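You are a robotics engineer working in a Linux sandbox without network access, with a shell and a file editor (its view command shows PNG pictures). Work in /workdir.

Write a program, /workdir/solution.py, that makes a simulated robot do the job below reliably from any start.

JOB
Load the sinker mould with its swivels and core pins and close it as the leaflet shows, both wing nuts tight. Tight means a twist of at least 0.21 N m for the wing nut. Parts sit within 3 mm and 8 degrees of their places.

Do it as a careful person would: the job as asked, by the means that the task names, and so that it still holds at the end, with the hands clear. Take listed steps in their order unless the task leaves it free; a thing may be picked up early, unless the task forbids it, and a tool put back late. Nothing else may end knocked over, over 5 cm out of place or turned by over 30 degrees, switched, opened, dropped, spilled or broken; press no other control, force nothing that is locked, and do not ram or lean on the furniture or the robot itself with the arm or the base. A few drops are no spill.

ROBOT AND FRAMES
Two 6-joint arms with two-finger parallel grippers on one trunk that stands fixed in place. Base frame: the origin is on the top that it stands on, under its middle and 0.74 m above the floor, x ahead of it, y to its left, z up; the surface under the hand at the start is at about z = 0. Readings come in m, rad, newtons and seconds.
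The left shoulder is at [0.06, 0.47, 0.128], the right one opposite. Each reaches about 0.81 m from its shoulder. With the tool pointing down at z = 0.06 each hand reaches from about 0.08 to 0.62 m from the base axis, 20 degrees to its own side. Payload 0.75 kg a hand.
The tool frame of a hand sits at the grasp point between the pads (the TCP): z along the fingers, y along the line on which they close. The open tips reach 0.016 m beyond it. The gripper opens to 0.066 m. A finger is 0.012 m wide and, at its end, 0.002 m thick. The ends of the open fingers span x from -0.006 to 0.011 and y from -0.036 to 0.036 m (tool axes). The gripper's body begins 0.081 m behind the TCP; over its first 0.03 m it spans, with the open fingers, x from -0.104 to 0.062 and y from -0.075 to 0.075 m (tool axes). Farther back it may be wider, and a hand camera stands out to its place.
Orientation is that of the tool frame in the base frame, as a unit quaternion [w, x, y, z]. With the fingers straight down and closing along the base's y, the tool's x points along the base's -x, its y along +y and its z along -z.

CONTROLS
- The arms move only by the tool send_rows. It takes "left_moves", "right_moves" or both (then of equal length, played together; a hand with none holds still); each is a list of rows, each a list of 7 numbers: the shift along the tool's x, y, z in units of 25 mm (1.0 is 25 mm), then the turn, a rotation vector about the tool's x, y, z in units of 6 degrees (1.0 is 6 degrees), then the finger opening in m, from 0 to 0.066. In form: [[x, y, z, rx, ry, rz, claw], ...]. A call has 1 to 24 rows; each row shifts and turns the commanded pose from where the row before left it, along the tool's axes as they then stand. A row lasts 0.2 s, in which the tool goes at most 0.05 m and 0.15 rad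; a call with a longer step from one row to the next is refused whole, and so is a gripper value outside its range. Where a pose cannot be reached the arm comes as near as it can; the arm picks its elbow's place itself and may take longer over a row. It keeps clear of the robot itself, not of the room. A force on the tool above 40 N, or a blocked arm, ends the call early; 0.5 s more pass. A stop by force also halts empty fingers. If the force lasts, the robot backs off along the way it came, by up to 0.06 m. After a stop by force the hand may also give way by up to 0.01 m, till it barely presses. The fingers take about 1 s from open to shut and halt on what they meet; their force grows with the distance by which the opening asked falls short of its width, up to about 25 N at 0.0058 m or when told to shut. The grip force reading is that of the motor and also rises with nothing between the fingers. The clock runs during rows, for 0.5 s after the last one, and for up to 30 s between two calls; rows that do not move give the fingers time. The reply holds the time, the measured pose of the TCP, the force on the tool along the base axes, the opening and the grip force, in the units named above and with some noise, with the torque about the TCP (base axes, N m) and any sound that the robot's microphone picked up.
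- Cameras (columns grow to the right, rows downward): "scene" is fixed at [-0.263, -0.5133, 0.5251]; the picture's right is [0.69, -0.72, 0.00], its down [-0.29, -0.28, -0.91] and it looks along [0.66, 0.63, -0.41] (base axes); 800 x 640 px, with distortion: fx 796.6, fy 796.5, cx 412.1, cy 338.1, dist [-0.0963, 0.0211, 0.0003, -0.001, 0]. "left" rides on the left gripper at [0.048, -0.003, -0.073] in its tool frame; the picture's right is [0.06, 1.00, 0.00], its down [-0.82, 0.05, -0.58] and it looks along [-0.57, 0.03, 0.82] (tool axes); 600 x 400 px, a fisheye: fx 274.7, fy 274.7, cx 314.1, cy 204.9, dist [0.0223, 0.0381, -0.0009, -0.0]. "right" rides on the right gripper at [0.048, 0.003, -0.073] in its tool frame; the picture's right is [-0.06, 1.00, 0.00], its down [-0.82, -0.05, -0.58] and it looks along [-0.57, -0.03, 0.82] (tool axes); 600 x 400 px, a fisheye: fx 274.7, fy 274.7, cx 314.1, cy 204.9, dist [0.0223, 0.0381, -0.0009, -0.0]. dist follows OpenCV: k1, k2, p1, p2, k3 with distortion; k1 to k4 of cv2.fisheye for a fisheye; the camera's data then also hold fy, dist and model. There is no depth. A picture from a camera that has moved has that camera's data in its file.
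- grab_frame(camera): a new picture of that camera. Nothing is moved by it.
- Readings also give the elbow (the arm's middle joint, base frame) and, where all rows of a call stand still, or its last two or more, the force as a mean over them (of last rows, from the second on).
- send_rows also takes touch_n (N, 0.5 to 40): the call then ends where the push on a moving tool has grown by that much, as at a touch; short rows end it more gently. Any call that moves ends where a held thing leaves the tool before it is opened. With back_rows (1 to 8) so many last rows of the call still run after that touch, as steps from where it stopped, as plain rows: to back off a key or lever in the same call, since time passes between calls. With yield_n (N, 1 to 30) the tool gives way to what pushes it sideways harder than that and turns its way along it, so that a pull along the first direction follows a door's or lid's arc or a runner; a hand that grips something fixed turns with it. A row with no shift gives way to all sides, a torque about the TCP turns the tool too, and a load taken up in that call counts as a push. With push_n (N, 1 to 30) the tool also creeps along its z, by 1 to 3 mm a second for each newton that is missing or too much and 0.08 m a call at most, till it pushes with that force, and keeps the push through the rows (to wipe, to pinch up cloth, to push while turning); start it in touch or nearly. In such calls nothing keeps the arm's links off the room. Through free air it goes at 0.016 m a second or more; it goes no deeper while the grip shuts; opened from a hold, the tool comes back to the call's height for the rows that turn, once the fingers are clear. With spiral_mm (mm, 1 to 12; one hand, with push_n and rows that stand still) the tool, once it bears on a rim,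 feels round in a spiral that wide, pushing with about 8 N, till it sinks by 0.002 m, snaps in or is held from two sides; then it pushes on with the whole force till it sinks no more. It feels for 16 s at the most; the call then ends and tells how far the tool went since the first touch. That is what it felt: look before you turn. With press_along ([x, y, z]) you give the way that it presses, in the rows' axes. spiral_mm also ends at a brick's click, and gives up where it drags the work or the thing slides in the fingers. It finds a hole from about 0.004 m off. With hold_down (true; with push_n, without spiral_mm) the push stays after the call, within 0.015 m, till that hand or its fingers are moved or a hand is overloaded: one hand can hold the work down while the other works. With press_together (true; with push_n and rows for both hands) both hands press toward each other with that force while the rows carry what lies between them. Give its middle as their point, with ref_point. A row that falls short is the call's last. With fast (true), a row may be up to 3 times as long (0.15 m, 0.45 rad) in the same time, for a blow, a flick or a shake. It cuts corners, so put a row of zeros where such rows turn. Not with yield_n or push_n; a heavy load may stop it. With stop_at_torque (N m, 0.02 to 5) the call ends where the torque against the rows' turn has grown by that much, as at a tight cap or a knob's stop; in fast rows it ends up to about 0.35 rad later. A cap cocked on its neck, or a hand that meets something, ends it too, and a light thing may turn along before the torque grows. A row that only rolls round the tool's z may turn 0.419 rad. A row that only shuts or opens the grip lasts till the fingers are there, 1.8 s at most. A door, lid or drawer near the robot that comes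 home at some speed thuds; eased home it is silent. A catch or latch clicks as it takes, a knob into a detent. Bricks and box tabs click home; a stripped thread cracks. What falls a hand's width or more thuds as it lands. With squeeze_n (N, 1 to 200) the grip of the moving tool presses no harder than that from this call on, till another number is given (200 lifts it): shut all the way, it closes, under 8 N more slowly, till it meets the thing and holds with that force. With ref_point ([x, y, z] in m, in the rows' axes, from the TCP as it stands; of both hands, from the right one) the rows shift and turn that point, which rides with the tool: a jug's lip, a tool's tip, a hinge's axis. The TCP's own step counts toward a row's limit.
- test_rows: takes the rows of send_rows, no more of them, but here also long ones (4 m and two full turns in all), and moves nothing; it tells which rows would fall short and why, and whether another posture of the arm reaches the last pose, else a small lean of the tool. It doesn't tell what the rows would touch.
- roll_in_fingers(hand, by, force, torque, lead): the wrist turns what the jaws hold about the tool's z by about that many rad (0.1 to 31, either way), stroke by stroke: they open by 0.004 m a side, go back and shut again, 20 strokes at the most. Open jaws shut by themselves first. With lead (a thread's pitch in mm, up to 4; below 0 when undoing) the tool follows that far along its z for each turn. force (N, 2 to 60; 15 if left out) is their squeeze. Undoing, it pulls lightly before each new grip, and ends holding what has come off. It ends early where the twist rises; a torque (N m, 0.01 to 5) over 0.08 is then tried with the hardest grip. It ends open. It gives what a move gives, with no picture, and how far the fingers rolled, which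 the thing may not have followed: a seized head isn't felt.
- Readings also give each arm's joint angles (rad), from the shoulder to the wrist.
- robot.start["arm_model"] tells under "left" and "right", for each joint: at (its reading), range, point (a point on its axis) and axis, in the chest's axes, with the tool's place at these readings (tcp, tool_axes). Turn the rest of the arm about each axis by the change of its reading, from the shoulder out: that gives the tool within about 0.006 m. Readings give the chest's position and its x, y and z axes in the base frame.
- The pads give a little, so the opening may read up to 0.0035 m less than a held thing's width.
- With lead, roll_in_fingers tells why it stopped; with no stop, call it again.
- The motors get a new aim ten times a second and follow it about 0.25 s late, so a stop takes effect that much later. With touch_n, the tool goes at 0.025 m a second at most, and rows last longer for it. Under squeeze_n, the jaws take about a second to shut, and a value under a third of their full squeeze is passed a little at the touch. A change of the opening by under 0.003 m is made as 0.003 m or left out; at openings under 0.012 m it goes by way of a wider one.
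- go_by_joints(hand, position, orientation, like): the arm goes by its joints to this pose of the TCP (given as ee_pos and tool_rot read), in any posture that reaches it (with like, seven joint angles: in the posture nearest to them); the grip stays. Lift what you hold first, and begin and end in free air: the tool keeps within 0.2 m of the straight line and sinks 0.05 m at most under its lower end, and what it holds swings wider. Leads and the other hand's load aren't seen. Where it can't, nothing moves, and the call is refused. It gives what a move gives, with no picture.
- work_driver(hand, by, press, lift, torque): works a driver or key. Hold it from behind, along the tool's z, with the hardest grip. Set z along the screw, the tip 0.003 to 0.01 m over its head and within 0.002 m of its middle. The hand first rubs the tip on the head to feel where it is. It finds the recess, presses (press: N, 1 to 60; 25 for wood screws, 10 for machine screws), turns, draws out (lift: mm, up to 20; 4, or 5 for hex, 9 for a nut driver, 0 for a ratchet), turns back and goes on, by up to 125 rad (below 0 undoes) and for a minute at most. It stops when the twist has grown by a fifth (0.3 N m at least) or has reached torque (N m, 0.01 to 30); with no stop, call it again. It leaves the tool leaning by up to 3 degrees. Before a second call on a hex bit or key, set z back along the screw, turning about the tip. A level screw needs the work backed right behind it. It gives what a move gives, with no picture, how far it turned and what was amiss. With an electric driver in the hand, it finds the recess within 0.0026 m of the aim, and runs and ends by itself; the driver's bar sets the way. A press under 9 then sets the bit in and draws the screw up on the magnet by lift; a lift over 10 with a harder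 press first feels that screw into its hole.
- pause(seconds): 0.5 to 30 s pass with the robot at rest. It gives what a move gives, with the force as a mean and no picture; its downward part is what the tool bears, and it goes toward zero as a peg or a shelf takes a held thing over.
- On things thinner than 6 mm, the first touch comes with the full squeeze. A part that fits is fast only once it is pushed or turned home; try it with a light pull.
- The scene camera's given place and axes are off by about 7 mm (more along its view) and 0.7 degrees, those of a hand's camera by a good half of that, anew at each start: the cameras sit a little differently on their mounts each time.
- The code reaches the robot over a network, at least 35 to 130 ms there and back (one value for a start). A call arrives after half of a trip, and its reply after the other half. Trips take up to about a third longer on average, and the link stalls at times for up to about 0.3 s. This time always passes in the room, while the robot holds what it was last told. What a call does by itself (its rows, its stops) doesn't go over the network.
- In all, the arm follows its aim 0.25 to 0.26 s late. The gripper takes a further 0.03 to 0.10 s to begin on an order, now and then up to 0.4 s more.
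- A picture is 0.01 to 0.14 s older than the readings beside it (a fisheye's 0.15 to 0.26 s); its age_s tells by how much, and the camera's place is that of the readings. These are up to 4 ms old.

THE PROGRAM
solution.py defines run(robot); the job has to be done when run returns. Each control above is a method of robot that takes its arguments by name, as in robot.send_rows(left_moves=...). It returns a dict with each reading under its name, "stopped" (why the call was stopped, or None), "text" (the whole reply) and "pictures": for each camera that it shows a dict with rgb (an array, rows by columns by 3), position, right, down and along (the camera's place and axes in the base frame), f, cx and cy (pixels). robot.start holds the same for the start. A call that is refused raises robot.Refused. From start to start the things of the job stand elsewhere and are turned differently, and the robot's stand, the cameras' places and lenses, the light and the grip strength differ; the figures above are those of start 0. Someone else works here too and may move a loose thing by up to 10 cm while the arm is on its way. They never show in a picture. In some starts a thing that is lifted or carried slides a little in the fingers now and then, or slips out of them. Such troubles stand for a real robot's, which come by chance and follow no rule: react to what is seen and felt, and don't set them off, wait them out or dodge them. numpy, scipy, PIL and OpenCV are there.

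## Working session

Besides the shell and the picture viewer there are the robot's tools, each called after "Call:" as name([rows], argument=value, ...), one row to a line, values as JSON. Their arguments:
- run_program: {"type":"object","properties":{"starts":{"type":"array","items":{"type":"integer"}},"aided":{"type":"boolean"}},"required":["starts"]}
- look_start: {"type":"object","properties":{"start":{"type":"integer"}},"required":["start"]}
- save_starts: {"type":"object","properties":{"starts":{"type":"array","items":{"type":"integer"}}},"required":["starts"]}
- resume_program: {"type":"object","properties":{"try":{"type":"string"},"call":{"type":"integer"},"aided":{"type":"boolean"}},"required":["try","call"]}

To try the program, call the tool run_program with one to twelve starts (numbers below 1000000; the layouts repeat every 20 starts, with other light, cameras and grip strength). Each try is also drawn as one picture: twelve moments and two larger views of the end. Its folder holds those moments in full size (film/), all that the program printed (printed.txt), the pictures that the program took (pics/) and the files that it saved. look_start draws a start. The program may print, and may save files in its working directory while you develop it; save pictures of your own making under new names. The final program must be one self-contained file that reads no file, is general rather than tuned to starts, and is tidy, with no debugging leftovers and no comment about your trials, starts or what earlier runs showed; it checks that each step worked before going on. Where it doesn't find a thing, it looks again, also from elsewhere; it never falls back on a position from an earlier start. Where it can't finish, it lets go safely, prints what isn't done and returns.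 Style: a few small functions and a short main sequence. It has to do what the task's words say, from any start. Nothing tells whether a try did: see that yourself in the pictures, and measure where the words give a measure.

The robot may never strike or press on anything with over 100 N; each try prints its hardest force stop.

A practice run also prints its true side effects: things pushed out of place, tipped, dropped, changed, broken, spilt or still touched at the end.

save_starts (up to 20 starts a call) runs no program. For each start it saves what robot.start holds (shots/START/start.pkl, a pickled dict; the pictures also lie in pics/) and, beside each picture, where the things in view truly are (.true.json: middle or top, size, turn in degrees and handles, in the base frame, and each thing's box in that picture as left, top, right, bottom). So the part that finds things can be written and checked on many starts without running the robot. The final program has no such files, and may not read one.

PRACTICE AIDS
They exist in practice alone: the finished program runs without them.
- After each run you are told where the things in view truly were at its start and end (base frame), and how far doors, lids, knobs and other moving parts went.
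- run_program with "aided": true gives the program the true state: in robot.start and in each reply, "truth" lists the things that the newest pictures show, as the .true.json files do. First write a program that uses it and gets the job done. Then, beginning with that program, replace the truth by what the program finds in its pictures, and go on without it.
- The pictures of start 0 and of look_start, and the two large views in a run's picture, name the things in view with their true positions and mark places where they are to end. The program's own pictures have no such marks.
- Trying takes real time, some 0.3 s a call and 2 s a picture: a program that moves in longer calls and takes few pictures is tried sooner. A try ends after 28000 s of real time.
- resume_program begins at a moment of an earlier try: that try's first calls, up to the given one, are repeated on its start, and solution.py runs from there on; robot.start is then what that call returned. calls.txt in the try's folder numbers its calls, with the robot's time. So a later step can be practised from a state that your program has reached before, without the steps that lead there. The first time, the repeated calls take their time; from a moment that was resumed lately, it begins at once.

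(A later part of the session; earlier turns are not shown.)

```bash
cd /workdir; cat src/50_arm.py src/55_route.py src/60_cell.py
```

```text
# ----------------------------------------------------------------------- arm

OPEN = 66.0
PAD = np.array([PAD_X, 0, TIP_Z - 4])
SAG = np.array([0, 3.1, 2.3, 6, 6, 0]) / 1000       # rad that each joint gives to one N m
DRAG = np.array([3.5, 1.6, 7, 0, 0, 2]) / 1000      # rad that it trails its aim by; the shoulder, to one N m


class Trouble(Exception):
    """A step did not work out as planned."""


class Failure(Exception):
    """The job cannot go on."""


class Arm:
    """Drives one arm in the board's frame, making up for its joints' sag and offsets."""

    def __init__(self, robot, side):
        self.robot, self.side = robot, side
        start = robot.start
        self.shoulder = shift(*1000 * np.add(start["chest position"], start["arm_model"][side]["point"][1]))
        self.gauge = Gauge(self.shoulder, MOUNTS[side])
        self.aim, self.asked = None, OPEN
        self.part, self.held, self.span, self.views = None, None, 0.0, []
        self.read(start)

    def read(self, reply):
        axes = Rotation.from_quat(np.roll(reply[self.side + "_tool_rot"], -1)).as_matrix()
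        self.reading = backward(inv(self.shoulder) @ pose(1000 * np.array(reply[self.side + "_ee_pos"]), axes))
        self.opening = 1000 * reply[self.side + "_opening"]
        self.reply = reply

    @property
    def joints(self):
        return self.reading + self.gauge.offsets

    @property
    def tool(self):
        return self.gauge.stand @ forward(self.joints)

    @property
    def holds(self):
        return self.part is not None and self.opening > max(self.span - 5, self.span / 2)

    @property
    def load(self):
        return self.part.kind.weight if self.part else 0.0

    @property
    def push(self):
        """How hard the hand bears down, in N; the joints' friction makes up to 4 N of it."""
        return self.reply[self.side + "_ft_force"][2] + self.load

    @property
    def twist(self):
        """How hard the wrist rolls on, in N m, its friction included."""
        return -self.tool[:3, 2] @ self.reply[self.side + "_wrist_torque"]

    def joints_for(self, tool):
        return backward(inv(self.gauge.stand) @ tool)

    def aim_for(self, joints):
        return joints - self.gauge.offsets - SAG * moments(joints, self.load)

    def take_over(self):
        """Sets the motors' aim afresh, to where the arm is."""
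        self.aim = self.aim_for(self.joints)
        T = self.shoulder @ forward(self.aim)
        self.read(self.robot.go_by_joints(hand=self.side, position=(T[:3, 3] / 1000).tolist(),
                                          orientation=np.roll(Rotation.from_matrix(T[:3, :3]).as_quat(), 1).tolist()))

    def play(self, aims, **options):
        """Plays joint aims, a row for each; tells whether they ran to their end."""
        poses = forward(np.vstack([self.aim, aims]))
        steps = [untwist(inv(A) @ B) for A, B in zip(poses, poses[1:])]
        rows = [np.r_[s[:3] / 25, np.degrees(s[3:]) / 6, min(self.asked, OPEN) / 1000].round(6).tolist() for s in steps]
        for first in range(0, len(rows), 24):
            self.read(self.robot.send_rows(**{self.side + "_moves": rows[first:first + 24]}, **options))
            if self.reply["stopped"]:
                self.take_over()
                return False
        self.aim = aims[-1]
        return True

    def send(self, aims):
        if not self.play(aims):
            raise Trouble(f"the {self.side} arm was stopped")

    def roll(self, to, **options):
        """Rolls the wrist about the line between the middles of the pads; tells whether it got there."""
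        way = to - self.aim[5]
        rolls = twists(np.outer(np.linspace(0, way, 2 + int(abs(way) / 0.148))[1:], np.r_[0, 0, 0, Z]))
        return self.play(backward(forward(self.aim) @ shift(PAD_X) @ rolls @ shift(-PAD_X)), **options)

    def swing(self, corners, pace=1.0):
        """Runs along straight lines in joint space through corners, easing in and out."""
        corners = [self.aim] + [self.aim_for(corner) for corner in corners]
        line = np.vstack([np.linspace(a, b, 8, False) for a, b in zip(corners, corners[1:])] + corners[-1:])
        poses = forward(line)
        steps = np.array([difference(A, B) for A, B in zip(poses, poses[1:])]) / (38, 7.5)
        rows = np.r_[0, np.cumsum(steps.max(1) + 1e-6)]
        n = int(rows[-1] / pace) + 4
        speed = np.minimum(np.minimum(np.arange(1, n + 1), np.arange(n, 0, -1)), 4)
        along = np.cumsum(speed) / speed.sum() * rows[-1]
        self.send(np.array([np.interp(along, rows, column) for column in line.T]).T)

    def glide(self, tool, pace=0.15):
        """Goes to tool along a straight line, each joint leaning on its friction."""
        start = self.tool
        way = untwist(inv(start) @ tool)
        n = 1 + int(np.linalg.norm(way[:3]) / 15)
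        corners = self.joints_for(start @ twists(np.outer(np.arange(n + 1) / n, way)))
        if slack(corners).min() < -0.03 or np.abs(np.diff(corners, axis=0)).max() > 1:
            raise Trouble(f"a place is out of the {self.side} arm's reach")
        drag = DRAG * (1, moments(self.joints, self.load)[1], 1, 1, 1, 1)
        self.swing(corners + drag * np.clip((corners[-1] - corners[0]) / 0.01, -1, 1), pace)

    def miss(self, tool, point):
        """The way from where a point of the tool is to where it would be at tool."""
        return apply(tool, point) - apply(self.tool, point)

    def nudge(self, point, changes):
        """Plays the present aim with each of these twists, taken about a point of the tool in the board's axes."""
        aim = self.gauge.stand @ forward(self.aim)
        pivot = pose(apply(aim, point))
        self.send(backward(inv(self.gauge.stand) @ pivot @ twists(changes) @ inv(pivot) @ aim))

    def sink(self, tool, point, stride=2.0):
        """Lowers a point of the tool to its place at tool, steering on the way; tells whether nothing held it up."""
        idle = 0.0
        while idle < (3 if self.push > 6.5 else 12):
            miss = self.miss(tool, point)
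            if miss[2] > -0.5:
                return True
            step = min(-miss[2], np.clip(-0.35 * miss[2], stride, 5))
            sideways = unit(miss[:2]) * np.clip((0.4 if idle else 0.8) * np.hypot(*miss[:2]) - 0.15, 0, 2.5)
            yaw = 0.7 * np.clip(untwist(tool @ inv(self.tool))[5], -0.03, 0.03)
            self.nudge(point, np.linspace(0, np.r_[sideways, -step, 0, 0, yaw], 2 + int(step / 3.5))[1:])
            gained = self.miss(tool, point)[2] - miss[2]
            idle = idle + max(step, 1) if gained < 0.3 * step else 0
        return False

    def run_in(self, tool, point, within):
        """Brings a point of the tool down to within so many mm of its place at tool, backing off to try again."""
        lead = np.zeros(3)
        for attempt in range(6):
            if attempt or self.miss(tool, point)[2] > -6 or difference(self.tool, tool)[1] > 1.5:
                self.glide(pose(lead + 20 * Z) @ tool, 0.3)
                self.glide(pose(lead + 9 * Z) @ tool)
            lead += np.r_[0.6 * self.miss(tool, point)[:2], 1]
            self.sink(tool, point)
            if np.hypot(*self.miss(tool, point)[:2]) < within * (1 + attempt / 6):
                return
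        raise Trouble(f"the {self.side} hand does not get to its place")

    def wiggle(self, point):
        """Circles and twists a little, farther sideways since the arm is softer that way."""
        outward = unit((self.tool[:3, 3] - self.gauge.stand[:3, 3]) * (1, 1, 0))
        a = np.linspace(0, 4 * np.pi, 24)[:, None]
        circle = np.c_[5 * np.cos(a) * outward + 10 * np.sin(a) * np.cross(Z, outward), 0.02 * np.sin(1.5 * a) * Z]
        self.nudge(point, circle * np.sin(a / 4))

    def grip(self, opening):
        self.asked = opening
        self.play([self.aim])

    def lift(self, height):
        self.glide(shift(z=height) @ self.tool)

    def picture(self):
        return Picture(self.robot.grab_frame(camera=self.side)["pictures"][self.side])


# ------------------------------------------------------------------ planning

def strain(arm, tools, opening, terrain, rise=15, give=0.0):
    """How awkward each of these tool poses is.

    It is infinite where the arm cannot come down to it from rise mm above, or lacks more than give mm of room.
    """
    shape, tools = tools.shape[:-2], tools.reshape(-1, 4, 4)
    cost, (local, levels) = np.full(len(tools), np.inf), hand_points(opening)
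    downward = np.flatnonzero(tools[:, 2, 2] < -0.3)
    for some in np.array_split(downward, len(downward) // 2000 + 1) if len(downward) else []:
        q = arm.joints_for(shift(z=rise) @ tools[some])
        room = np.minimum(slack(q), slack(arm.joints_for(tools[some])))
        some, q, room = (values[room > -0.01 * give] for values in (some, q, room))
        points = local @ tools[some, :3, :3].transpose(0, 2, 1) + tools[some, None, :3, 3]
        lack = terrain.crowding(points, levels)
        some, q, room, points, lack = (values[lack <= give] for values in (some, q, room, points, lack))
        near, fair = (terrain.crowding(points, levels + k) for k in (1, 2))
        tilt = np.arccos(np.minimum(-tools[some, 2, 2], 1))
        cost[some] = (lack + 0.6 * np.minimum(near, 2) + 0.1 * np.minimum(fair, 3) + 1.5 * tilt ** 2
                      + 6 * np.maximum(0.3 - room, 0) + 2 * np.maximum(-0.5 - q[:, 2], 0)
                      + 0.3 * q[:, 3] ** 2 + 0.03 * q[:, 5] ** 2)
    return cost.reshape(shape)


class Route:
    """The easiest way of a part to its goal, by way of free spots on the board if that helps."""

    SPOTS = [shift(x, y, BOARD_TOP) for x in (-115, -75) for y in range(-100, 101, 50)]

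    def __init__(self, arms, part, terrain):
        self.arms, self.kind, self.terrain = arms, part.kind, terrain
        kind, outline = part.kind, part.kind.shape.skin
        stops = [(part.goal, part.goal)] + [
            (spot @ A, spot @ B) for spot in self.SPOTS for A, B in kind.setdowns or [kind.rests[:1] * 2]
            if terrain.is_bare(apply(spot @ B, outline))]
        self.ends, self.rests = np.array(stops).transpose(1, 0, 2, 3)
        self.to_go = np.r_[0, np.full(len(stops) - 1, np.inf)]
        drops, falls = np.array([difference(*stop) for stop in stops]).T
        tolls = 1 + drops / 5 + falls / 100 + np.maximum(falls - 30, 0) / 10
        takes = [self.strains(arm, self.rests, kind.grips, 7).min(1) for arm in arms]
        self.puts = [self.put_strains(arm, kind.grips).min(1) for arm in arms]
        for _ in range(4):
            onward = [(take + onward).min(1) for take, onward in zip(takes, self.onward())]
            self.to_go[1:] = (tolls + np.min(onward, axis=0))[1:]

    def strains(self, arm, poses, grips, room, rise=15, give=0.0):
        """The strain for each pose, each way that the part looks alike there, and each grasp."""
        costs = []
        for grip in grips:
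            tools = poses[:, None, None] @ np.array(self.kind.alike)[:, None] @ np.array(grip.grasps)
            level = np.abs(tools[..., 2, 1]) < np.sin(np.radians(grip.slant))
            costs.append(np.full(level.shape, np.inf))
            costs[-1][level] = strain(arm, tools[level], grip.width + room, self.terrain, rise, give)
        return np.concatenate(costs, -1)

    def put_strains(self, arm, grips, give=0.0):
        costs = self.strains(arm, self.ends, grips, 4, give=give)
        costs[0] = self.strains(arm, self.ends[:1], grips, 4, self.kind.entry + 14, give)[0]
        costs[0, :, [angle(G[:3, 2], -Z) > self.kind.lean for grip in grips for G in grip.grasps]] = np.inf
        return costs

    def onward(self):
        """For each arm and grasp, the strain that is still to come once the part is in the hand."""
        return [(puts + self.to_go[:, None]).min(0) for puts in self.puts]

    def first_grasp(self, start):
        """The arm, the like pose, the grasp and its width to begin with from start."""
        costs = np.array([self.strains(arm, start[None], self.kind.grips, 7, give=0.8)[0] + onward
                          for arm, onward in zip(self.arms, self.onward())])
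        if np.isinf(costs.min()):
            return self.any_grasp(start)
        a, k, g = np.unravel_index(costs.argmin(), costs.shape)
        grasp, width = [(G, grip.width) for grip in self.kind.grips for G in grip.grasps][g]
        return self.arms[a], start @ self.kind.alike[k], grasp, width

    def any_grasp(self, start):
        """The like for a part that lies awkwardly: whatever grasp across its middle there is room for."""
        middle, options = apply(start, self.kind.landmark), []
        outline = apply(start, self.kind.shape.edges(apply(inv(start), 1e4 * Z))[0]) - middle
        for heading in turns(Z, 24):
            beside, along = (outline @ heading[:3, :2]).T
            low, high = np.percentile(along[np.abs(beside) < 6], (0, 100))
            closing = heading[:3, 1]
            tools = pinches(middle + closing * (low + high) / 2, closing, self.kind.bite,
                            (-30, -15, 0, 15, 30), (-20, -10, 0, 10, 20), (1,))
            for arm in self.arms if high - low < OPEN - 12 else []:
                costs = strain(arm, np.array(tools), high - low + 5, self.terrain) + (high - low) / 4
                options.append((costs.min(), arm, inv(start) @ tools[costs.argmin()], high - low))
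        cost, arm, grasp, width = min(options, key=lambda option: option[0])
        if np.isinf(cost):
            raise Trouble(f"the {self.kind.name} cannot be reached")
        return arm, start, grasp, width

    def destination(self, arm, to_goal):
        """Where to let go of the part as the hand now holds it, where it will then lie, and whether that is its goal."""
        costs = self.put_strains(arm, [Grip(arm.span + 1, [inv(arm.held)])], 2.5)[..., 0] + np.minimum(self.to_go, 100)[:, None]
        costs[0] += 0 if to_goal else np.inf
        if np.isinf(costs.min()):
            return (self.any_spot(arm),) * 2 + (False,)
        n, k = np.unravel_index(costs.argmin(), costs.shape)
        return self.ends[n] @ self.kind.alike[k], self.rests[n] @ self.kind.alike[k], n == 0

    def any_spot(self, arm):
        """A pose just over the bare board for a part that the hand cannot turn to one of its rests."""
        outline = self.kind.shape.skin
        lowest = max(apply(arm.held, outline)[:, 2].max(), TIP_Z + 2)
        tools = products(self.SPOTS, [T @ shift(z=lowest + 0.5) @ DOWN for T in turns(Z, 24)])
        costs = strain(arm, np.array(tools), arm.opening + 7, self.terrain)
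        costs += [0 if self.terrain.is_bare(apply(tool @ arm.held, outline)) else 100 for tool in tools]
        return tools[costs.argmin()] @ arm.held


# ---------------------------------------------------------------------- cell

SLAB, FITTINGS, LOWER = Shape().box((-150, 150), (-380, 380), (0, BOARD_TOP)), make_fittings(), make_lower()
LEAFLET, CLUTTER, MAST = make_leaflet(), make_clutter(), Shape().lathe((0, 0, 0), Z, [(0, 55), (500, 55)])


class Cell:
    """The two arms and what is known of the things on the table."""

    def __init__(self, robot):
        self.arms = [Arm(robot, side) for side in ("left", "right")]
        self.parts = make_parts()
        self.leaflet = [shift(y=-90), shift(y=90)]      # where it may stand
        self.extent = 440                               # how far to each side the table is taken to be free
        self.active = None

    def things(self, without=None):
        """The (shape, pose) pairs of all that stands on the board."""
        carried = [arm.part for arm in self.arms] + [without]
        return [(SLAB, STAY), (FITTINGS, STAY), (LOWER, STAY)] + [
            (part.kind.shape, part.pose) for part in self.parts if part.pose is not None and part not in carried]

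    @property
    def obstacles(self):
        return [(LEAFLET, T) for T in self.leaflet] + [(MAST, self.arms[0].gauge.stand @ inv(self.arms[0].shoulder))]

    def ground(self, without=None):
        """What a part can lie on."""
        return Terrain(self.things(without))

    def terrain(self, without=None):
        """What the hands keep clear of."""
        return Terrain(self.things(without) + self.obstacles + [(CLUTTER, T @ shift(y=self.extent)) for T in turns(Z, 2)])

    def look(self, arm):
        """A picture from the hand's camera, placed in the board's frame."""
        picture = arm.picture()
        picture.camera, picture.fingers = arm.gauge.mount, fingers_at(np.eye(4), arm.opening)
        picture.screen(picture.fingers + ([(arm.part.kind.shape, arm.held)] if arm.part else []))
        arm.views = arm.views[-2:] + [copy(picture)] if arm.part else []
        picture.share = arm.gauge.update(picture, arm.reading, self.things())
        picture.fingers = fingers_at(arm.tool, arm.opening)
        return picture

    def inspect(self, place, distance, count=1, facing=X):
        """Pictures of a place, taken with the fingertips so far from it, each from another side."""
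        terrain, turned = self.terrain(), products(turns(Z, 12), [turn(Y, -a) for a in (0, 15, 30)])
        centred = pose(place) @ np.array(turned) @ DOWN @ shift(0, 0, -distance - TIP_Z)
        tools = np.array([centred @ shift(y=y) for y in ((0,) if count == 1 else (-25, 25))])
        costs = [strain(arm, tools, OPEN, terrain, 0).sum(0) + 0.5 * (arm is not self.active)
                 + 0.2 * (1 + centred[:, :3, 0] @ facing) for arm in self.arms]
        a, k = np.unravel_index(np.argmin(costs), np.shape(costs))
        arm, pictures = self.arms[a], []
        for tool in tools[:, k] if np.isfinite(costs[a][k]) else []:
            self.use(arm)
            self.travel(arm, tool, OPEN)
            pictures.append(self.look(arm))
        return pictures

    def get_bearings(self, arm):
        """Finds where the camera sits on the hand and where the board lies."""
        arm.take_over()
        for step in ((-40, 0, 20), (70, 0, 0), (-30, 0, -50), (0, 0, 30)):
            pictures, openings = [], []
            for opening in (14, 36, OPEN):
                arm.grip(opening)
                arm.send([arm.aim] * 2)
                pictures.append(arm.picture())
                openings.append(arm.opening)
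            mount, _ = find_mount(arm.side, pictures, openings)
            picture = pictures[-1]
            picture.camera = mount
            picture.screen(fingers_at(np.eye(4), arm.opening))
            gauges = [Gauge(shift(-360, y) @ arm.shoulder, mount) for y in range(-180, 181, 60)]
            for gauge in gauges:
                gauge.covariance[1, 1] = 30 ** 2
            shares = [gauge.update(picture, arm.reading, self.things(), 0) for gauge in gauges]
            if max(shares) > 0.55:
                arm.gauge = gauges[np.argmax(shares)]
                return
            arm.glide(shift(*step) @ arm.tool, 0.4)
        raise Failure("the board is not to be seen")

    def park(self, arm):
        self.travel(arm, arm.gauge.stand @ shift(340, 0, 90) @ DOWN)

    def use(self, arm):
        """Gets the other arm out of this one's way."""
        if self.active is not arm:
            self.park(self.arms[arm is self.arms[0]])
            self.active = arm

    def travel(self, arm, tool, opening=None):
        """Takes the hand to tool, over whatever is in the way, and sets the fingers as it goes."""
        arm.asked = arm.asked if opening is None else opening
        terrain, (local, _) = self.terrain(), hand_points(max(arm.opening, arm.asked))
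        if arm.part:
            local = np.vstack([local, apply(arm.held, arm.part.kind.shape.skin)])
        end, ways = np.clip(arm.joints_for(tool), *LIMITS.T), []
        for level in (0, 70, 85, 100, 115, 135, 160, 200):
            raised = [shift(z=max(level - T[2, 3], 0)) @ T for T in (arm.tool, tool)]
            corners = [np.clip(arm.joints_for(T), *LIMITS.T) for T in raised] + [end]
            for corner, q in zip(corners, (arm.joints, end)):
                corner[5] = q[5] if abs(corner[5] - q[5]) > 2 else corner[5]
            poses = arm.gauge.stand @ forward(np.linspace(corners[0], corners[1], 60))
            points = local @ poses[:, :3, :3].transpose(0, 2, 1) + poses[:, None, :3, 3]
            ways.append((terrain.crowding(points, 6).max(), level, corners))
            if ways[-1][0] == 0:
                break
        arm.swing(min(ways, key=lambda way: way[:2])[2], 0.6 if arm.part else 0.9)
```

```bash
cd /workdir; cat src/65_sight.py src/67_search.py
```

```text
# ------------------------------------------------------------- finding parts

SEEN = 0.4          # the share of a part's edges that shows it to be there
GLIMPSED = 0.27     # the like for a part that has been felt to go in


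def refit(shape, T, pictures, frame, sigma, others=(), start=None):
    """Refines a pose T in pictures; sigma is its doubt along and about the axes of frame."""
    moved = frame if start is None else start @ inv(T) @ frame
    for reaches in ((4, 3), (2, 1.5, 1.5)):
        views = []
        for picture in pictures:
            points, tangents = visible_edges(picture, [(shape, moved @ inv(frame) @ T)],
                                             list(others) + picture.fingers, picture.frame)
            views.append((picture, apply(inv(moved), points), tangents @ moved[:3, :3]))
        moved, share, _ = fit_edges(views, moved, sigma, reaches, prior=frame)
    change = twist(untwist(inv(T) @ moved @ inv(frame) @ T))
    return T @ change @ twist(np.r_[0, 0, 0, -shape.axis * (shape.axis @ untwist(change)[3:])]), share


def agreement(shape, T, pictures, others=()):
    """The share of the shape's edges that the pictures show when it is left at T."""
    return refit(shape, T, pictures, T, np.full(6, 0.01), others)[1]


def rate(shape, T, pictures, motions, others=(), blur=1.5):
    """How well the shape suits the pictures after each of several small motions from T."""
    scores, count = np.zeros(len(motions)), 0
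    for picture in pictures:
        points, tangents = visible_edges(picture, [(shape, T)], list(others) + picture.fingers, picture.frame)
        some = np.random.default_rng(0).permutation(len(points))[:100]
        if len(some) > 5:
            scores += len(some) * edge_score(picture, points[some], tangents[some], motions, blur, picture.frame)
            count += len(some)
    return scores / (count + 10)


def scan(shape, T, pictures, frame, spans, others=()):
    """The pose on a grid around T that suits the pictures best; spans are mm along and degrees about frame's axes."""
    lever = np.linalg.norm(apply(inv(frame) @ T, shape.points), axis=1).mean()
    spans, steps = np.r_[spans[:3], np.radians(spans[3:])], np.r_[1, 1, 1, np.full(3, 1 / lever)]
    grid = np.stack(np.meshgrid(*[np.arange(-n, n + 1) for n in spans // steps]), -1).reshape(-1, 6) * steps
    motions = frame @ twists(grid) @ inv(frame)
    scores = rate(shape, T, pictures, motions, others) * (1 - 0.05 * np.linalg.norm(grid / (spans + 1e-9), axis=1))
    return motions[scores.argmax()] @ T


def settle(kind, T, terrain):
    """T, made exact if the part seems to rest on a level surface in one of its usual ways."""
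    outline = apply(T, kind.shape.skin)
    ground = terrain.height(outline).max()
    rest = max(products(kind.rests, kind.alike), key=lambda rest: rest[2, :3] @ T[2, :3])
    up = T[:3, :3] @ rest[2, :3]
    settled = pose((*T[:2, 3], ground + rest[2, 3]), twist(np.r_[0, 0, 0, np.cross(up, Z)])[:3, :3] @ T[:3, :3])
    feet = apply(settled, kind.shape.skin[apply(rest, kind.shape.skin)[:, 2] < 1])
    is_near = abs(outline[:, 2].min() - ground) < 3 and angle(up, Z) < 12
    return settled if is_near and np.all(terrain.height(feet) > ground - 1) else T


def expectation(cell, part):
    """Poses to look for a part round, how far to scan from them, its doubt after that, and the share that shows it."""
    kind, T = part.kind, part.pose
    if kind.entry < 4 or np.hypot(*(T - part.goal)[:2, 3]) > 4:
        spans = (4, 4, 0, 0, 0, 0 if abs(kind.shape.axis @ T[2, :3]) > 0.9 else 8)
        return [settle(kind, T, cell.ground(part))], spans, (2, 2, 0.6, 1.5, 1.5, 5), SEEN
    if kind is NUT:
        return [part.goal @ turn(Z, a) for a in range(0, 180, 30)], (0, 0, 7, 0, 0, 15), (0.6, 0.6, 1.5, 3, 3, 8), SEEN
    heights = np.arange(3, np.clip(T[2, 3] - part.goal[2, 3], 0, kind.entry) + 4, 8)
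    return [shift(z=z) @ part.goal for z in heights], (0, 0, 4, 0, 0, 0), (0.4, 0.4, 1.5, 1, 1, 1), GLIMPSED


def find_part(cell, part, pictures):
    """Refines the pose of a part that lies about where it is thought to; gives the share of edges to spare."""
    shape, others, fits = part.kind.shape, cell.things(part), []
    guesses, spans, sigma, needed = expectation(cell, part)
    for T in guesses:
        T = scan(shape, T, pictures, pose(T[:3, 3]), spans, others)
        fits.append(refit(shape, T, pictures, pose(T[:3, 3]), sigma, others))
    part.pose, share = max(fits, key=lambda fit: fit[1])
    return share - needed


def see_held(arm, pictures, slid=False):
    """Where the part sits in the fingers, and the share of edges that agree, if it has slid or if it has not."""
    shape = arm.part.kind.shape
    if slid:
        start = scan(shape, arm.held, pictures, pose(PAD), (0, 0, 9, 0, 20, 0))
        return refit(shape, arm.held, pictures, pose(PAD), (1.5, 0.4, 4, 1.5, 10, 1.5), start=start)
    ray = unit((PAD - arm.gauge.mount[:3, 3]) * (1, 0, 1))
    return refit(shape, arm.held, pictures, pose(PAD, np.c_[np.cross(Y, ray), Y, ray]), (1.5, 0.4, 0.15, 2, 4, 2))


def has_slid(arm, pictures):
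    """Whether the pictures show the held part clearly better elsewhere in the fingers than where it was."""
    known = len(arm.views) > len(pictures)
    share = agreement(arm.part.kind.shape, arm.held, pictures) if known else see_held(arm, pictures)[1]
    return share < 0.7 and see_held(arm, pictures, True)[1] > max(share + 0.15, 0.5)


def oddness(cell, picture):
    """For each pixel, how much the edges round it run all ways without a known thing to explain them."""
    gx, gy = (g / picture.light[..., None] for g in picture.gradient(1.2))
    things = cell.things()
    weight = (picture.clear & ~picture.cover(things[3:] + cell.obstacles, 2)) / (0.002 + (gx ** 2 + gy ** 2).sum(2))
    weight *= 1 - 0.5 * picture.cover(things[1:3], 2)
    xx, xy, yy = (cv2.GaussianBlur((a * b).sum(2) * weight, (0, 0), 6) for a, b in ((gx, gx), (gx, gy), (gy, gy)))
    return (xx + yy) / 2 - np.hypot((xx - yy) / 2, xy)


def oddities(cell, pictures, terrain):
    """The places where the pictures show something unknown, the plainest first."""
    spots, places = [], []
    for picture in pictures:
        odd = oddness(cell, picture)
        for row, column in zip(*np.nonzero((odd >= cv2.dilate(odd, np.ones((19, 19)))) & (odd > 0.08))):
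            ray = picture.camera[:3, 3] + np.arange(40, 400)[:, None] * picture.rays([column, row])
            met = ray[ray[:, 2] < terrain.height(ray) + 6]
            if len(met) and np.all(np.abs(met[0, :2]) < (280, 560)):
                spots.append((odd[row, column], met[0]))
    for _, place in sorted(spots, key=lambda spot: -spot[0]):
        if all(np.linalg.norm(place - other) > 14 for other in places):
            places.append(place)
    return places


def home_in(cell, kind, T, pictures):
    """The share of edges and the pose that a rough guess T leads to; a heavy part is taken to lie about level."""
    tilt = 1 if kind.weight else 6
    for _ in range(3):
        T, share = refit(kind.shape, T, pictures, pose(apply(T, kind.landmark)), (3, 3, 1.5, tilt, tilt, 10), cell.things())
    return share, T


def recognise(cell, kind, place, pictures, terrain, attitudes):
    """The share of edges and the pose with which a part of this kind near place suits the pictures best."""
    shape, outline, guesses = kind.shape, kind.shape.skin, []
    offsets = np.array([(x, y, 0) for x in np.arange(-12, 13, 2.0) for y in np.arange(-12, 13, 2.0)])
    for T in attitudes:
        T = pose(place - apply(T, kind.landmark)) @ T
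        points = apply(T, outline) + offsets[:, None]
        drops = (points[..., 2] - terrain.height(points, worn=True)).min(1)
        motions = twists(np.c_[offsets - np.outer(drops, Z), 0 * offsets])
        scores = rate(shape, T, pictures, motions, blur=2.0)
        guesses.append((scores.max(), motions[scores.argmax()] @ T))
    fits = [home_in(cell, kind, T, pictures) for _, T in sorted(guesses, key=lambda guess: -guess[0])[:5 + len(guesses) // 50]]
    _, T = max(fits, key=lambda fit: fit[0])
    fits += [home_in(cell, kind, T @ shift(y=y), pictures) for y in kind.repeats]
    return max(fits, key=lambda fit: fit[0])


STATIONS = np.array([(x, y) for k, y in enumerate((-340, -140, 60, 260)) for x in (-90, 30, 150)[::(-1) ** k]])
TUMBLED = twists(np.c_[np.zeros((1500, 3)), Rotation.random(1500, random_state=0).as_rotvec()])


def missing(parts):
    return [part for part in parts if part.pose is None]


def showing(pictures, place):
    """The two nearest of the pictures that show a place."""
    some = [p for p in pictures if sample(cv2.erode(p.clear, np.ones((11, 11))), p.project(place[None]))[0]]
    return sorted(some, key=lambda p: np.linalg.norm(p.camera[:3, 3] - place))[:2]


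def is_new(cell, place, room=11):
    """Whether no known part lies within so many mm of this place."""
    known = [apply(part.pose, part.kind.landmark) for part in cell.parts if part.pose is not None]
    return np.linalg.norm(known - place, axis=1).min() > room


def best_match(cell, parts, place, pictures, ground, tumbled=False):
    """The share of edges, the pose and the one of the missing parts that suit the pictures of a place best."""
    kinds = {part.kind: part for part in missing(parts) if pictures}
    finds = [(*recognise(cell, kind, place, pictures, ground, TUMBLED if tumbled else kind.lying), part)
             for kind, part in kinds.items()]
    finds = [(share, T, part) for share, T, part in finds if is_new(cell, apply(T, part.kind.landmark))]
    return max(finds, key=lambda find: find[0], default=(0, None, None))


def identify(cell, parts, place, ground, tumbled):
    """Takes a close look at a place, and gives what lies there to one of the missing parts, if it is one."""
    distance = 45 if abs(place[1]) < cell.extent - 30 else 100
    pictures = cell.inspect(place, distance, 2)
    share, T, part = best_match(cell, parts, place, pictures, ground, tumbled)
    if 0.45 < share < 0.7:
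        pictures += cell.inspect(place, distance, 2, Y)
        _, share = refit(part.kind.shape, T, pictures[2:], pose(T[:3, 3]), (1, 1, 1, 2, 2, 3), cell.things())
    if share > 0.45:
        part.pose, cell.extent = T, max(cell.extent, abs(T[1, 3]))
        find_part(cell, part, pictures)


def find_leaflet(cell, pictures):
    T = scan(LEAFLET, STAY, pictures, STAY, (14, 120, 0, 0, 0, 0), cell.things())
    T, share = refit(LEAFLET, T, pictures, shift(172) @ T, (3, 3, 0.5, 0.2, 1, 1), cell.things())
    if share > SEEN:
        cell.leaflet = [T]


def survey(cell, parts, stations, hints=()):
    """Looks down from the stations and follows up what shows there, first as parts at rest, then lying anyhow."""
    pictures = [picture for x, y in stations for picture in cell.inspect((x, y, BOARD_TOP), 130)]
    if len(cell.leaflet) > 1 and len(pictures) > 2:
        find_leaflet(cell, pictures)
    ground = cell.ground()
    places = [*hints, *oddities(cell, pictures, ground)]
    inside = [place for place in places if abs(place[1]) < cell.extent]
    beyond = [place for place in places if abs(place[1]) >= cell.extent]
    for place in inside[:25] + beyond[:15]:
        if is_new(cell, place) and best_match(cell, parts, place, showing(pictures, place), ground)[0] > 0.52:
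            identify(cell, parts, place, ground, False)
    for place in [place for place in inside if is_new(cell, place, 22)][:8]:
        if missing(parts) and is_new(cell, place):
            identify(cell, parts, place, ground, True)


def search(cell, parts):
    """Looks all over the table, twice if need be, for the parts whose places are not known."""
    for stations in (STATIONS, STATIONS - 40):
        if missing(parts):
            survey(cell, parts, stations)


def find_again(cell, part):
    """Looks for a part where it was last seen; the less plainly it shows there, the farther round it looks too."""
    spare, old = 0, None
    if part.last_seen is not None:
        place = apply(part.last_seen, part.kind.landmark)
        pictures = cell.inspect(place, 45, 2)
        part.pose = part.last_seen
        spare = find_part(cell, part, pictures)
        if spare < 0.25:
            old, part.pose = part.pose, None
            survey(cell, [part], place[:2] + [(-45, -45), (45, 45)], [place])
    if spare < 0.1:
        search(cell, [part])
    if part.pose is None:
        if spare <= 0:
            raise Failure(f"a {part.kind.name} is not to be seen")
        part.pose = old
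```

```bash
cd /workdir; cat src/70_moves.py src/75_nuts.py src/80_main.py; cat build.py
```

```text
# --------------------------------------------------------------------- moves

NUDGES = ((0, 0), (0, 0), (0, 0), (0.8, 0), (-0.8, 0), (0, 0.8), (0, -0.8), (0, 0), (1.6, 0), (-1.6, 0))


def aside(cell, arm, tool, opening):
    """A pose back from tool and to one side, for a second view of what lies there."""
    poses = np.array([tool @ shift(x, 40 * side, -50) for x in (0, -15, 15) for side in SIDES])
    return poses[np.argmin(strain(arm, poses, opening, cell.terrain(), 0))]


def backdrop(cell, arm):
    """A pose near the hand's in which the held part shows against the bare board."""
    terrain, outline = cell.terrain(), apply(arm.tool @ arm.held, arm.part.kind.shape.skin)
    eye = (arm.tool @ arm.gauge.mount)[:3, 3]
    moves = np.array([(x, y, 10) for x in range(-80, 81, 20) for y in range(-60, 61, 20)])
    behind = np.vstack([eye + (outline - eye) * (eye[2] + 10 - z) / (eye[2] - outline[:, 2:]) for z in (BOARD_TOP, PLATE_SEAT)])
    clutter = (np.abs(terrain.height(behind + moves[:, None]) - BOARD_TOP) > 1).mean(1)
    tools = twists(np.c_[moves, 0 * moves]) @ arm.tool
    return tools[np.argmin(strain(arm, tools, arm.opening, terrain, 0) + 5 * clutter + np.linalg.norm(moves, axis=1) / 100)]


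def lose(part):
    part.last_seen, part.pose = part.pose, None
    raise Trouble(f"the {part.kind.name} is not where it was")


def pick(cell, arm, part, grasp, width):
    cell.use(arm)
    cell.travel(arm, aside(cell, arm, part.pose @ grasp, width + 9), width + 9)
    pictures = [cell.look(arm)]
    find_part(cell, part, pictures)
    arm.glide(shift(z=35) @ part.pose @ grasp, 0.4)
    arm.glide(shift(z=20) @ part.pose @ grasp)
    pictures.append(cell.look(arm))
    if find_part(cell, part, pictures) < 0 or agreement(part.kind.shape, part.pose, pictures[1:], cell.things(part)) < 0.2:
        lose(part)
    arm.run_in(shift(z=4) @ part.pose @ grasp, PAD, 1.5)
    arm.sink(shift(z=0.3) @ part.pose @ grasp, PAD)
    arm.grip(0)
    if not max(width - 6, 1) < arm.opening < width + 2:
        lose(part)
    held = inv(arm.tool) @ part.pose
    arm.part, arm.held, arm.span = part, shift(y=-apply(held, apply(grasp, PAD))[1]) @ held, arm.opening
    way = part.goal[:3, 3] - part.pose[:3, 3]
    arm.lift(30 + (max(way[2] + part.kind.entry - 12, 0) if np.hypot(*way[:2]) < 20 else 0))
    check_hold(cell, arm)


def check_hold(cell, arm):
    if not arm.holds:
        raise Trouble(f"the {arm.part.kind.name} has slipped out of the fingers")
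    cell.look(arm)
    slid = has_slid(arm, arm.views[-1:])
    if slid:
        arm.glide(shift(-8, 0, 8) @ arm.tool)
        cell.look(arm)
        arm.views = arm.views[-2:]
        slid = has_slid(arm, arm.views)
    arm.held, _ = see_held(arm, arm.views, slid)


def foot(arm, goal):
    """The point of the tool that lies under the held part's origin, level with its underside, when it is at goal."""
    bottom = apply(goal, arm.part.kind.shape.skin)[:, 2].min()
    return apply(arm.held @ inv(goal), np.r_[goal[:2, 3], bottom])


def has_entered(cell, arm, goal):
    """Whether the held part is down over its studs; one that is held up has slid or turned in the fingers."""
    cell.look(arm)
    held, _ = see_held(arm, arm.views[-1:], has_slid(arm, arm.views[-1:]))
    holes = [(STUD_X, END_Y * side, goal[2, 3]) for side in SIDES] if arm.load else [goal[:3, 3]]
    motion = arm.tool @ held @ inv(goal)
    return apply(motion, holes)[:, 2].max() < STUD_TOP - 1.5 and angle(motion[:3, 2], Z) < 15


def lower(cell, arm, goal, entry):
    """Lowers the held part to goal, which it can first meet entry mm higher; tells whether it went in."""
    target, point = goal @ inv(arm.held), foot(arm, goal)
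    arm.run_in(shift(z=entry + (3 if arm.load else 1.5)) @ target, point, 0.9 if entry else 2.5)
    arm.sink(shift(z=max(entry - 6, 0.3)) @ target, point)
    miss = arm.miss(target, point)
    if entry < 4:
        return miss[2] > -1.8 or entry == 0
    if -miss[2] > entry - min(3.5, entry / 2) or np.hypot(*miss[:2]) > 3:
        return False
    if arm.part.kind is NUT:
        return has_entered(cell, arm, goal)
    if arm.load and not has_entered(cell, arm, goal):
        arm.wiggle(point)
        arm.sink(shift(z=entry - 9) @ target, point)
        if not has_entered(cell, arm, goal):
            return False
    for attempt in range(7):
        if arm.sink(shift(z=0.8) @ target, point, 3) or arm.miss(target, point)[2] > -2.5:
            break
        if attempt % 2:
            arm.lift(4)
        else:
            arm.wiggle(point)
    return True


def put(cell, arm, goal, entry):
    """Brings the held part to goal, trying a little to each side if it is held up."""
    for nudge in NUDGES:
        cell.travel(arm, shift(z=entry + 28) @ goal @ inv(arm.held))
        check_hold(cell, arm)
        arm.glide(shift(z=entry + 14) @ goal @ inv(arm.held))
        check_hold(cell, arm)
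        if lower(cell, arm, pose(arm.tool[:3, :2] @ nudge * (1, 1, 0)) @ goal, entry):
            return
        arm.glide(shift(z=entry + 26) @ goal @ inv(arm.held), 0.25)
        if not arm.load:
            cell.travel(arm, backdrop(cell, arm))
        arm.views = []
        check_hold(cell, arm)
    raise Trouble(f"the {arm.part.kind.name} does not go in")


def look_back(cell, arm, part):
    """Draws the open hand back from a part and finds it from two sides."""
    tool = arm.tool
    arm.glide(pose(30 * unit(Z - tool[2, 1] * tool[:3, 1])) @ tool)
    pictures = [cell.look(arm)]
    arm.glide(shift(z=10) @ aside(cell, arm, tool, arm.opening), 0.4)
    pictures.append(cell.look(arm))
    if part.kind is NUT and part.pose[2, 3] < PARTING:
        place, part.pose = apply(part.pose, NUT.landmark), None
        _, part.pose = recognise(cell, NUT, place, pictures, cell.ground(), NUT.lying)
    if find_part(cell, part, pictures) < 0:
        lose(part)


def let_go(cell, arm, rest):
    """Opens the fingers and looks where the part has come to lie."""
    part = arm.part
    arm.grip(arm.span + 8.5)
    part.pose, arm.part = rest, None
    look_back(cell, arm, part)


def is_seated(part):
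    offset = (part.pose - part.goal)[:3, 3]
    errors = part.kind.mismatch(part.pose, part.goal)
    if part.kind is NUT:
        errors = max(np.hypot(*offset[:2]), offset[2]), angle(part.pose[:3, 2], Z)
    return all(np.less(errors, part.kind.play))


def carry(cell, part):
    """Takes a part one stage nearer to its goal."""
    route, kind = Route(cell.arms, part, cell.terrain(part)), part.kind
    arm, part.pose, grasp, width = route.first_grasp(part.pose)
    pick(cell, arm, part, grasp, width)
    end, rest, final = route.destination(arm, True)
    put(cell, arm, end, kind.entry if final else 0)
    let_go(cell, arm, arm.tool @ arm.held if final and kind.entry > 6 else rest)


def fallen(cell, part, T):
    """Where a part that slips out at T comes down: back where it was taken from, if that lies below."""
    if np.hypot(*(T - part.pose)[:2, 3]) < 15:
        return part.pose
    outline = apply(T, part.kind.shape.skin)
    return shift(z=(cell.ground().height(outline) - outline[:, 2]).max()) @ T


def recover(cell):
    """Gets the working hand free and empty after a trouble."""
    arm = cell.active
    part = arm.part
    if part and arm.holds:
        arm.lift(max(100 - apply(arm.tool, PAD)[2], 10))
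        check_hold(cell, arm)
        end, rest, _ = Route(cell.arms, part, cell.terrain(part)).destination(arm, False)
        put(cell, arm, end, 0)
        let_go(cell, arm, rest)
    else:
        if part:
            part.last_seen, part.pose, arm.part = fallen(cell, part, arm.tool @ arm.held), None, None
        arm.grip(max(arm.opening + 8, arm.asked))
        arm.lift(30)


# ----------------------------------------------------------------- wing nuts
# The fingers close on a nut's hub between its wings, turn it by half a turn, and open wide to go back.

LOOSE, WIDE = 16.0, 44.0
HUB = np.array([PAD_X, 0, TIP_Z - 5])       # the point of the tool that stays on the stud's axis
STROKE, STROKE_END, LAST_ROLL = 3.5, 1.9, 2.85
TIGHT = 0.33                                # N m beyond the wrist's own friction


def stance(cell, part):
    """The arm that turns a nut best, and its tool pose with the fingers a little short of midway between the wings."""
    terrain, options = cell.terrain(part), []
    hub = pose((*part.goal[:2, 3], THREAD_TOP + 4))
    heading = turn(Z, np.degrees(np.arctan2(part.pose[1, 0], part.pose[0, 0])))
    for arm in cell.arms:
        for lean in (0, 4, 8, 12):
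            axis = hub @ turn(np.cross((hub - arm.gauge.stand)[:3, 3], Z), lean) @ heading @ DOWN
            roll = arm.joints_for(axis)[5]
            rolls = np.r_[(roll + 2.4) % np.pi - 2.9, np.arange(-2, 2.6, 0.5)]
            tools = axis @ twists(np.outer(rolls - roll, np.r_[0, 0, 0, Z])) @ pose(-HUB)
            options.append((strain(arm, tools[1:], WIDE, terrain, 30).max() + lean / 30, arm, tools[0]))
    cost, arm, tool = min(options, key=lambda option: option[0])
    if np.isinf(cost):
        raise Failure("a wing nut cannot be reached on its stud")
    return arm, tool


def creep(arm):
    """Rolls the wrist on a little and gives the twist that this takes."""
    arm.roll(arm.aim[5] + 0.1)
    return arm.twist


def stroke(arm, idle):
    """Turns the nut on by half a turn; tells whether it came tight on the way."""
    for _ in range(6):
        stopped = not arm.roll(STROKE_END, stop_at_torque=0.2)
        readings = [arm.twist]
        while arm.aim[5] < LAST_ROLL and (readings[-1] > idle + 0.1 or stopped and len(readings) < 4):
            readings.append(creep(arm))
            if np.mean(readings[-2:]) > idle + TIGHT:
                return True
        if arm.aim[5] > STROKE_END - 0.1:
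            break
    return False


def centre(arm, tool):
    for _ in range(4):
        arm.nudge(HUB, np.array([np.r_[0.6 * arm.miss(tool, HUB), 0, 0, 0]]))
        if np.abs(arm.miss(tool, HUB)).max() < 2:
            return


def tighten(cell, part):
    """Runs a nut down its stud till it is tight, and looks that it is down on its collar."""
    arm, tool = stance(cell, part)
    cell.use(arm)
    cell.travel(arm, shift(z=30) @ tool, WIDE)
    cell.look(arm)
    arm.run_in(tool, HUB, 1.5)
    arm.swing([arm.joints_for(tool)])
    idle = np.mean([creep(arm) for _ in range(6)][1:])
    for count in range(18):
        arm.grip(LOOSE if count < 3 and part.pose[2, 3] > THREAD_TOP - 1.5 else 0)
        tight = stroke(arm, idle)
        if tight:
            arm.roll(arm.reading[5] - 0.1)
        arm.grip(WIDE)
        if tight:
            break
        arm.roll(STROKE_END - STROKE)
        centre(arm, tool)
    look_back(cell, arm, part)
    if not tight or part.pose[2, 3] > NUT_SEAT + 2.5:
        raise Trouble("a wing nut does not run down its stud")


# ----------------------------------------------------------------------- job

def fit(cell, part):
    """Gets one part into its place, making good what goes wrong on the way."""
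    stuck, reason = False, f"the {part.kind.name} does not stay in its place"
    for _ in range(16):
        try:
            if stuck:
                recover(cell)
            stuck = False
            if part.pose is None:
                find_again(cell, part)
            if not is_seated(part):
                carry(cell, part)
                continue
            if part.kind is NUT:
                tighten(cell, part)
            else:
                part.pose = pose((*part.pose[:2, 3], part.goal[2, 3]))
            part.fitted = True
            return
        except Trouble as trouble:
            stuck, reason = True, trouble
    raise Failure(reason)


def review(cell, parts):
    """Looks once more at the parts that the upper half will hide, and puts back any that has shifted."""
    for kind in (SWIVEL, PIN):
        group = [part for part in parts if part.kind is kind]
        pictures = cell.inspect(group[1].goal[:3, 3], 45, 2)
        for part in group:
            if find_part(cell, part, pictures) < 0:
                part.last_seen, part.pose = part.pose, None
            part.fitted = False
    for part in parts:
        if not part.fitted:
            fit(cell, part)


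def stand_clear(cell):
    """Gets both hands empty and away from the mould."""
    with suppress(Trouble):
        if cell.active and cell.active.part:
            recover(cell)
    with suppress(Trouble):
        if cell.active:
            cell.park(cell.active)


def run(robot):
    cell = Cell(robot)
    inner, outer = cell.parts[:8], cell.parts[8:]
    try:
        for arm in cell.arms:
            cell.get_bearings(arm)
        search(cell, missing(outer))
        for part in inner:
            fit(cell, part)
        review(cell, inner)
        for part in outer:
            fit(cell, part)
        print("The mould is loaded and closed, and both wing nuts are tight.")
    except (Failure, Trouble) as reason:
        print(f"Stopped: {reason}. Not done:", ", ".join(part.kind.name for part in cell.parts if not part.fitted))
    stand_clear(cell)
import sys,glob
parts=sorted(glob.glob('/workdir/src/*.py'))
out=''.join(open(p).read() for p in parts)
for a in sys.argv[1:]:
    out+='\n\n'+(a if '=' in a else open(f'/workdir/dev/{a}.py').read())
open('/workdir/solution.py','w').write(out)
compile(out,'solution.py','exec'); print(len(out.splitlines()),'lines')
```

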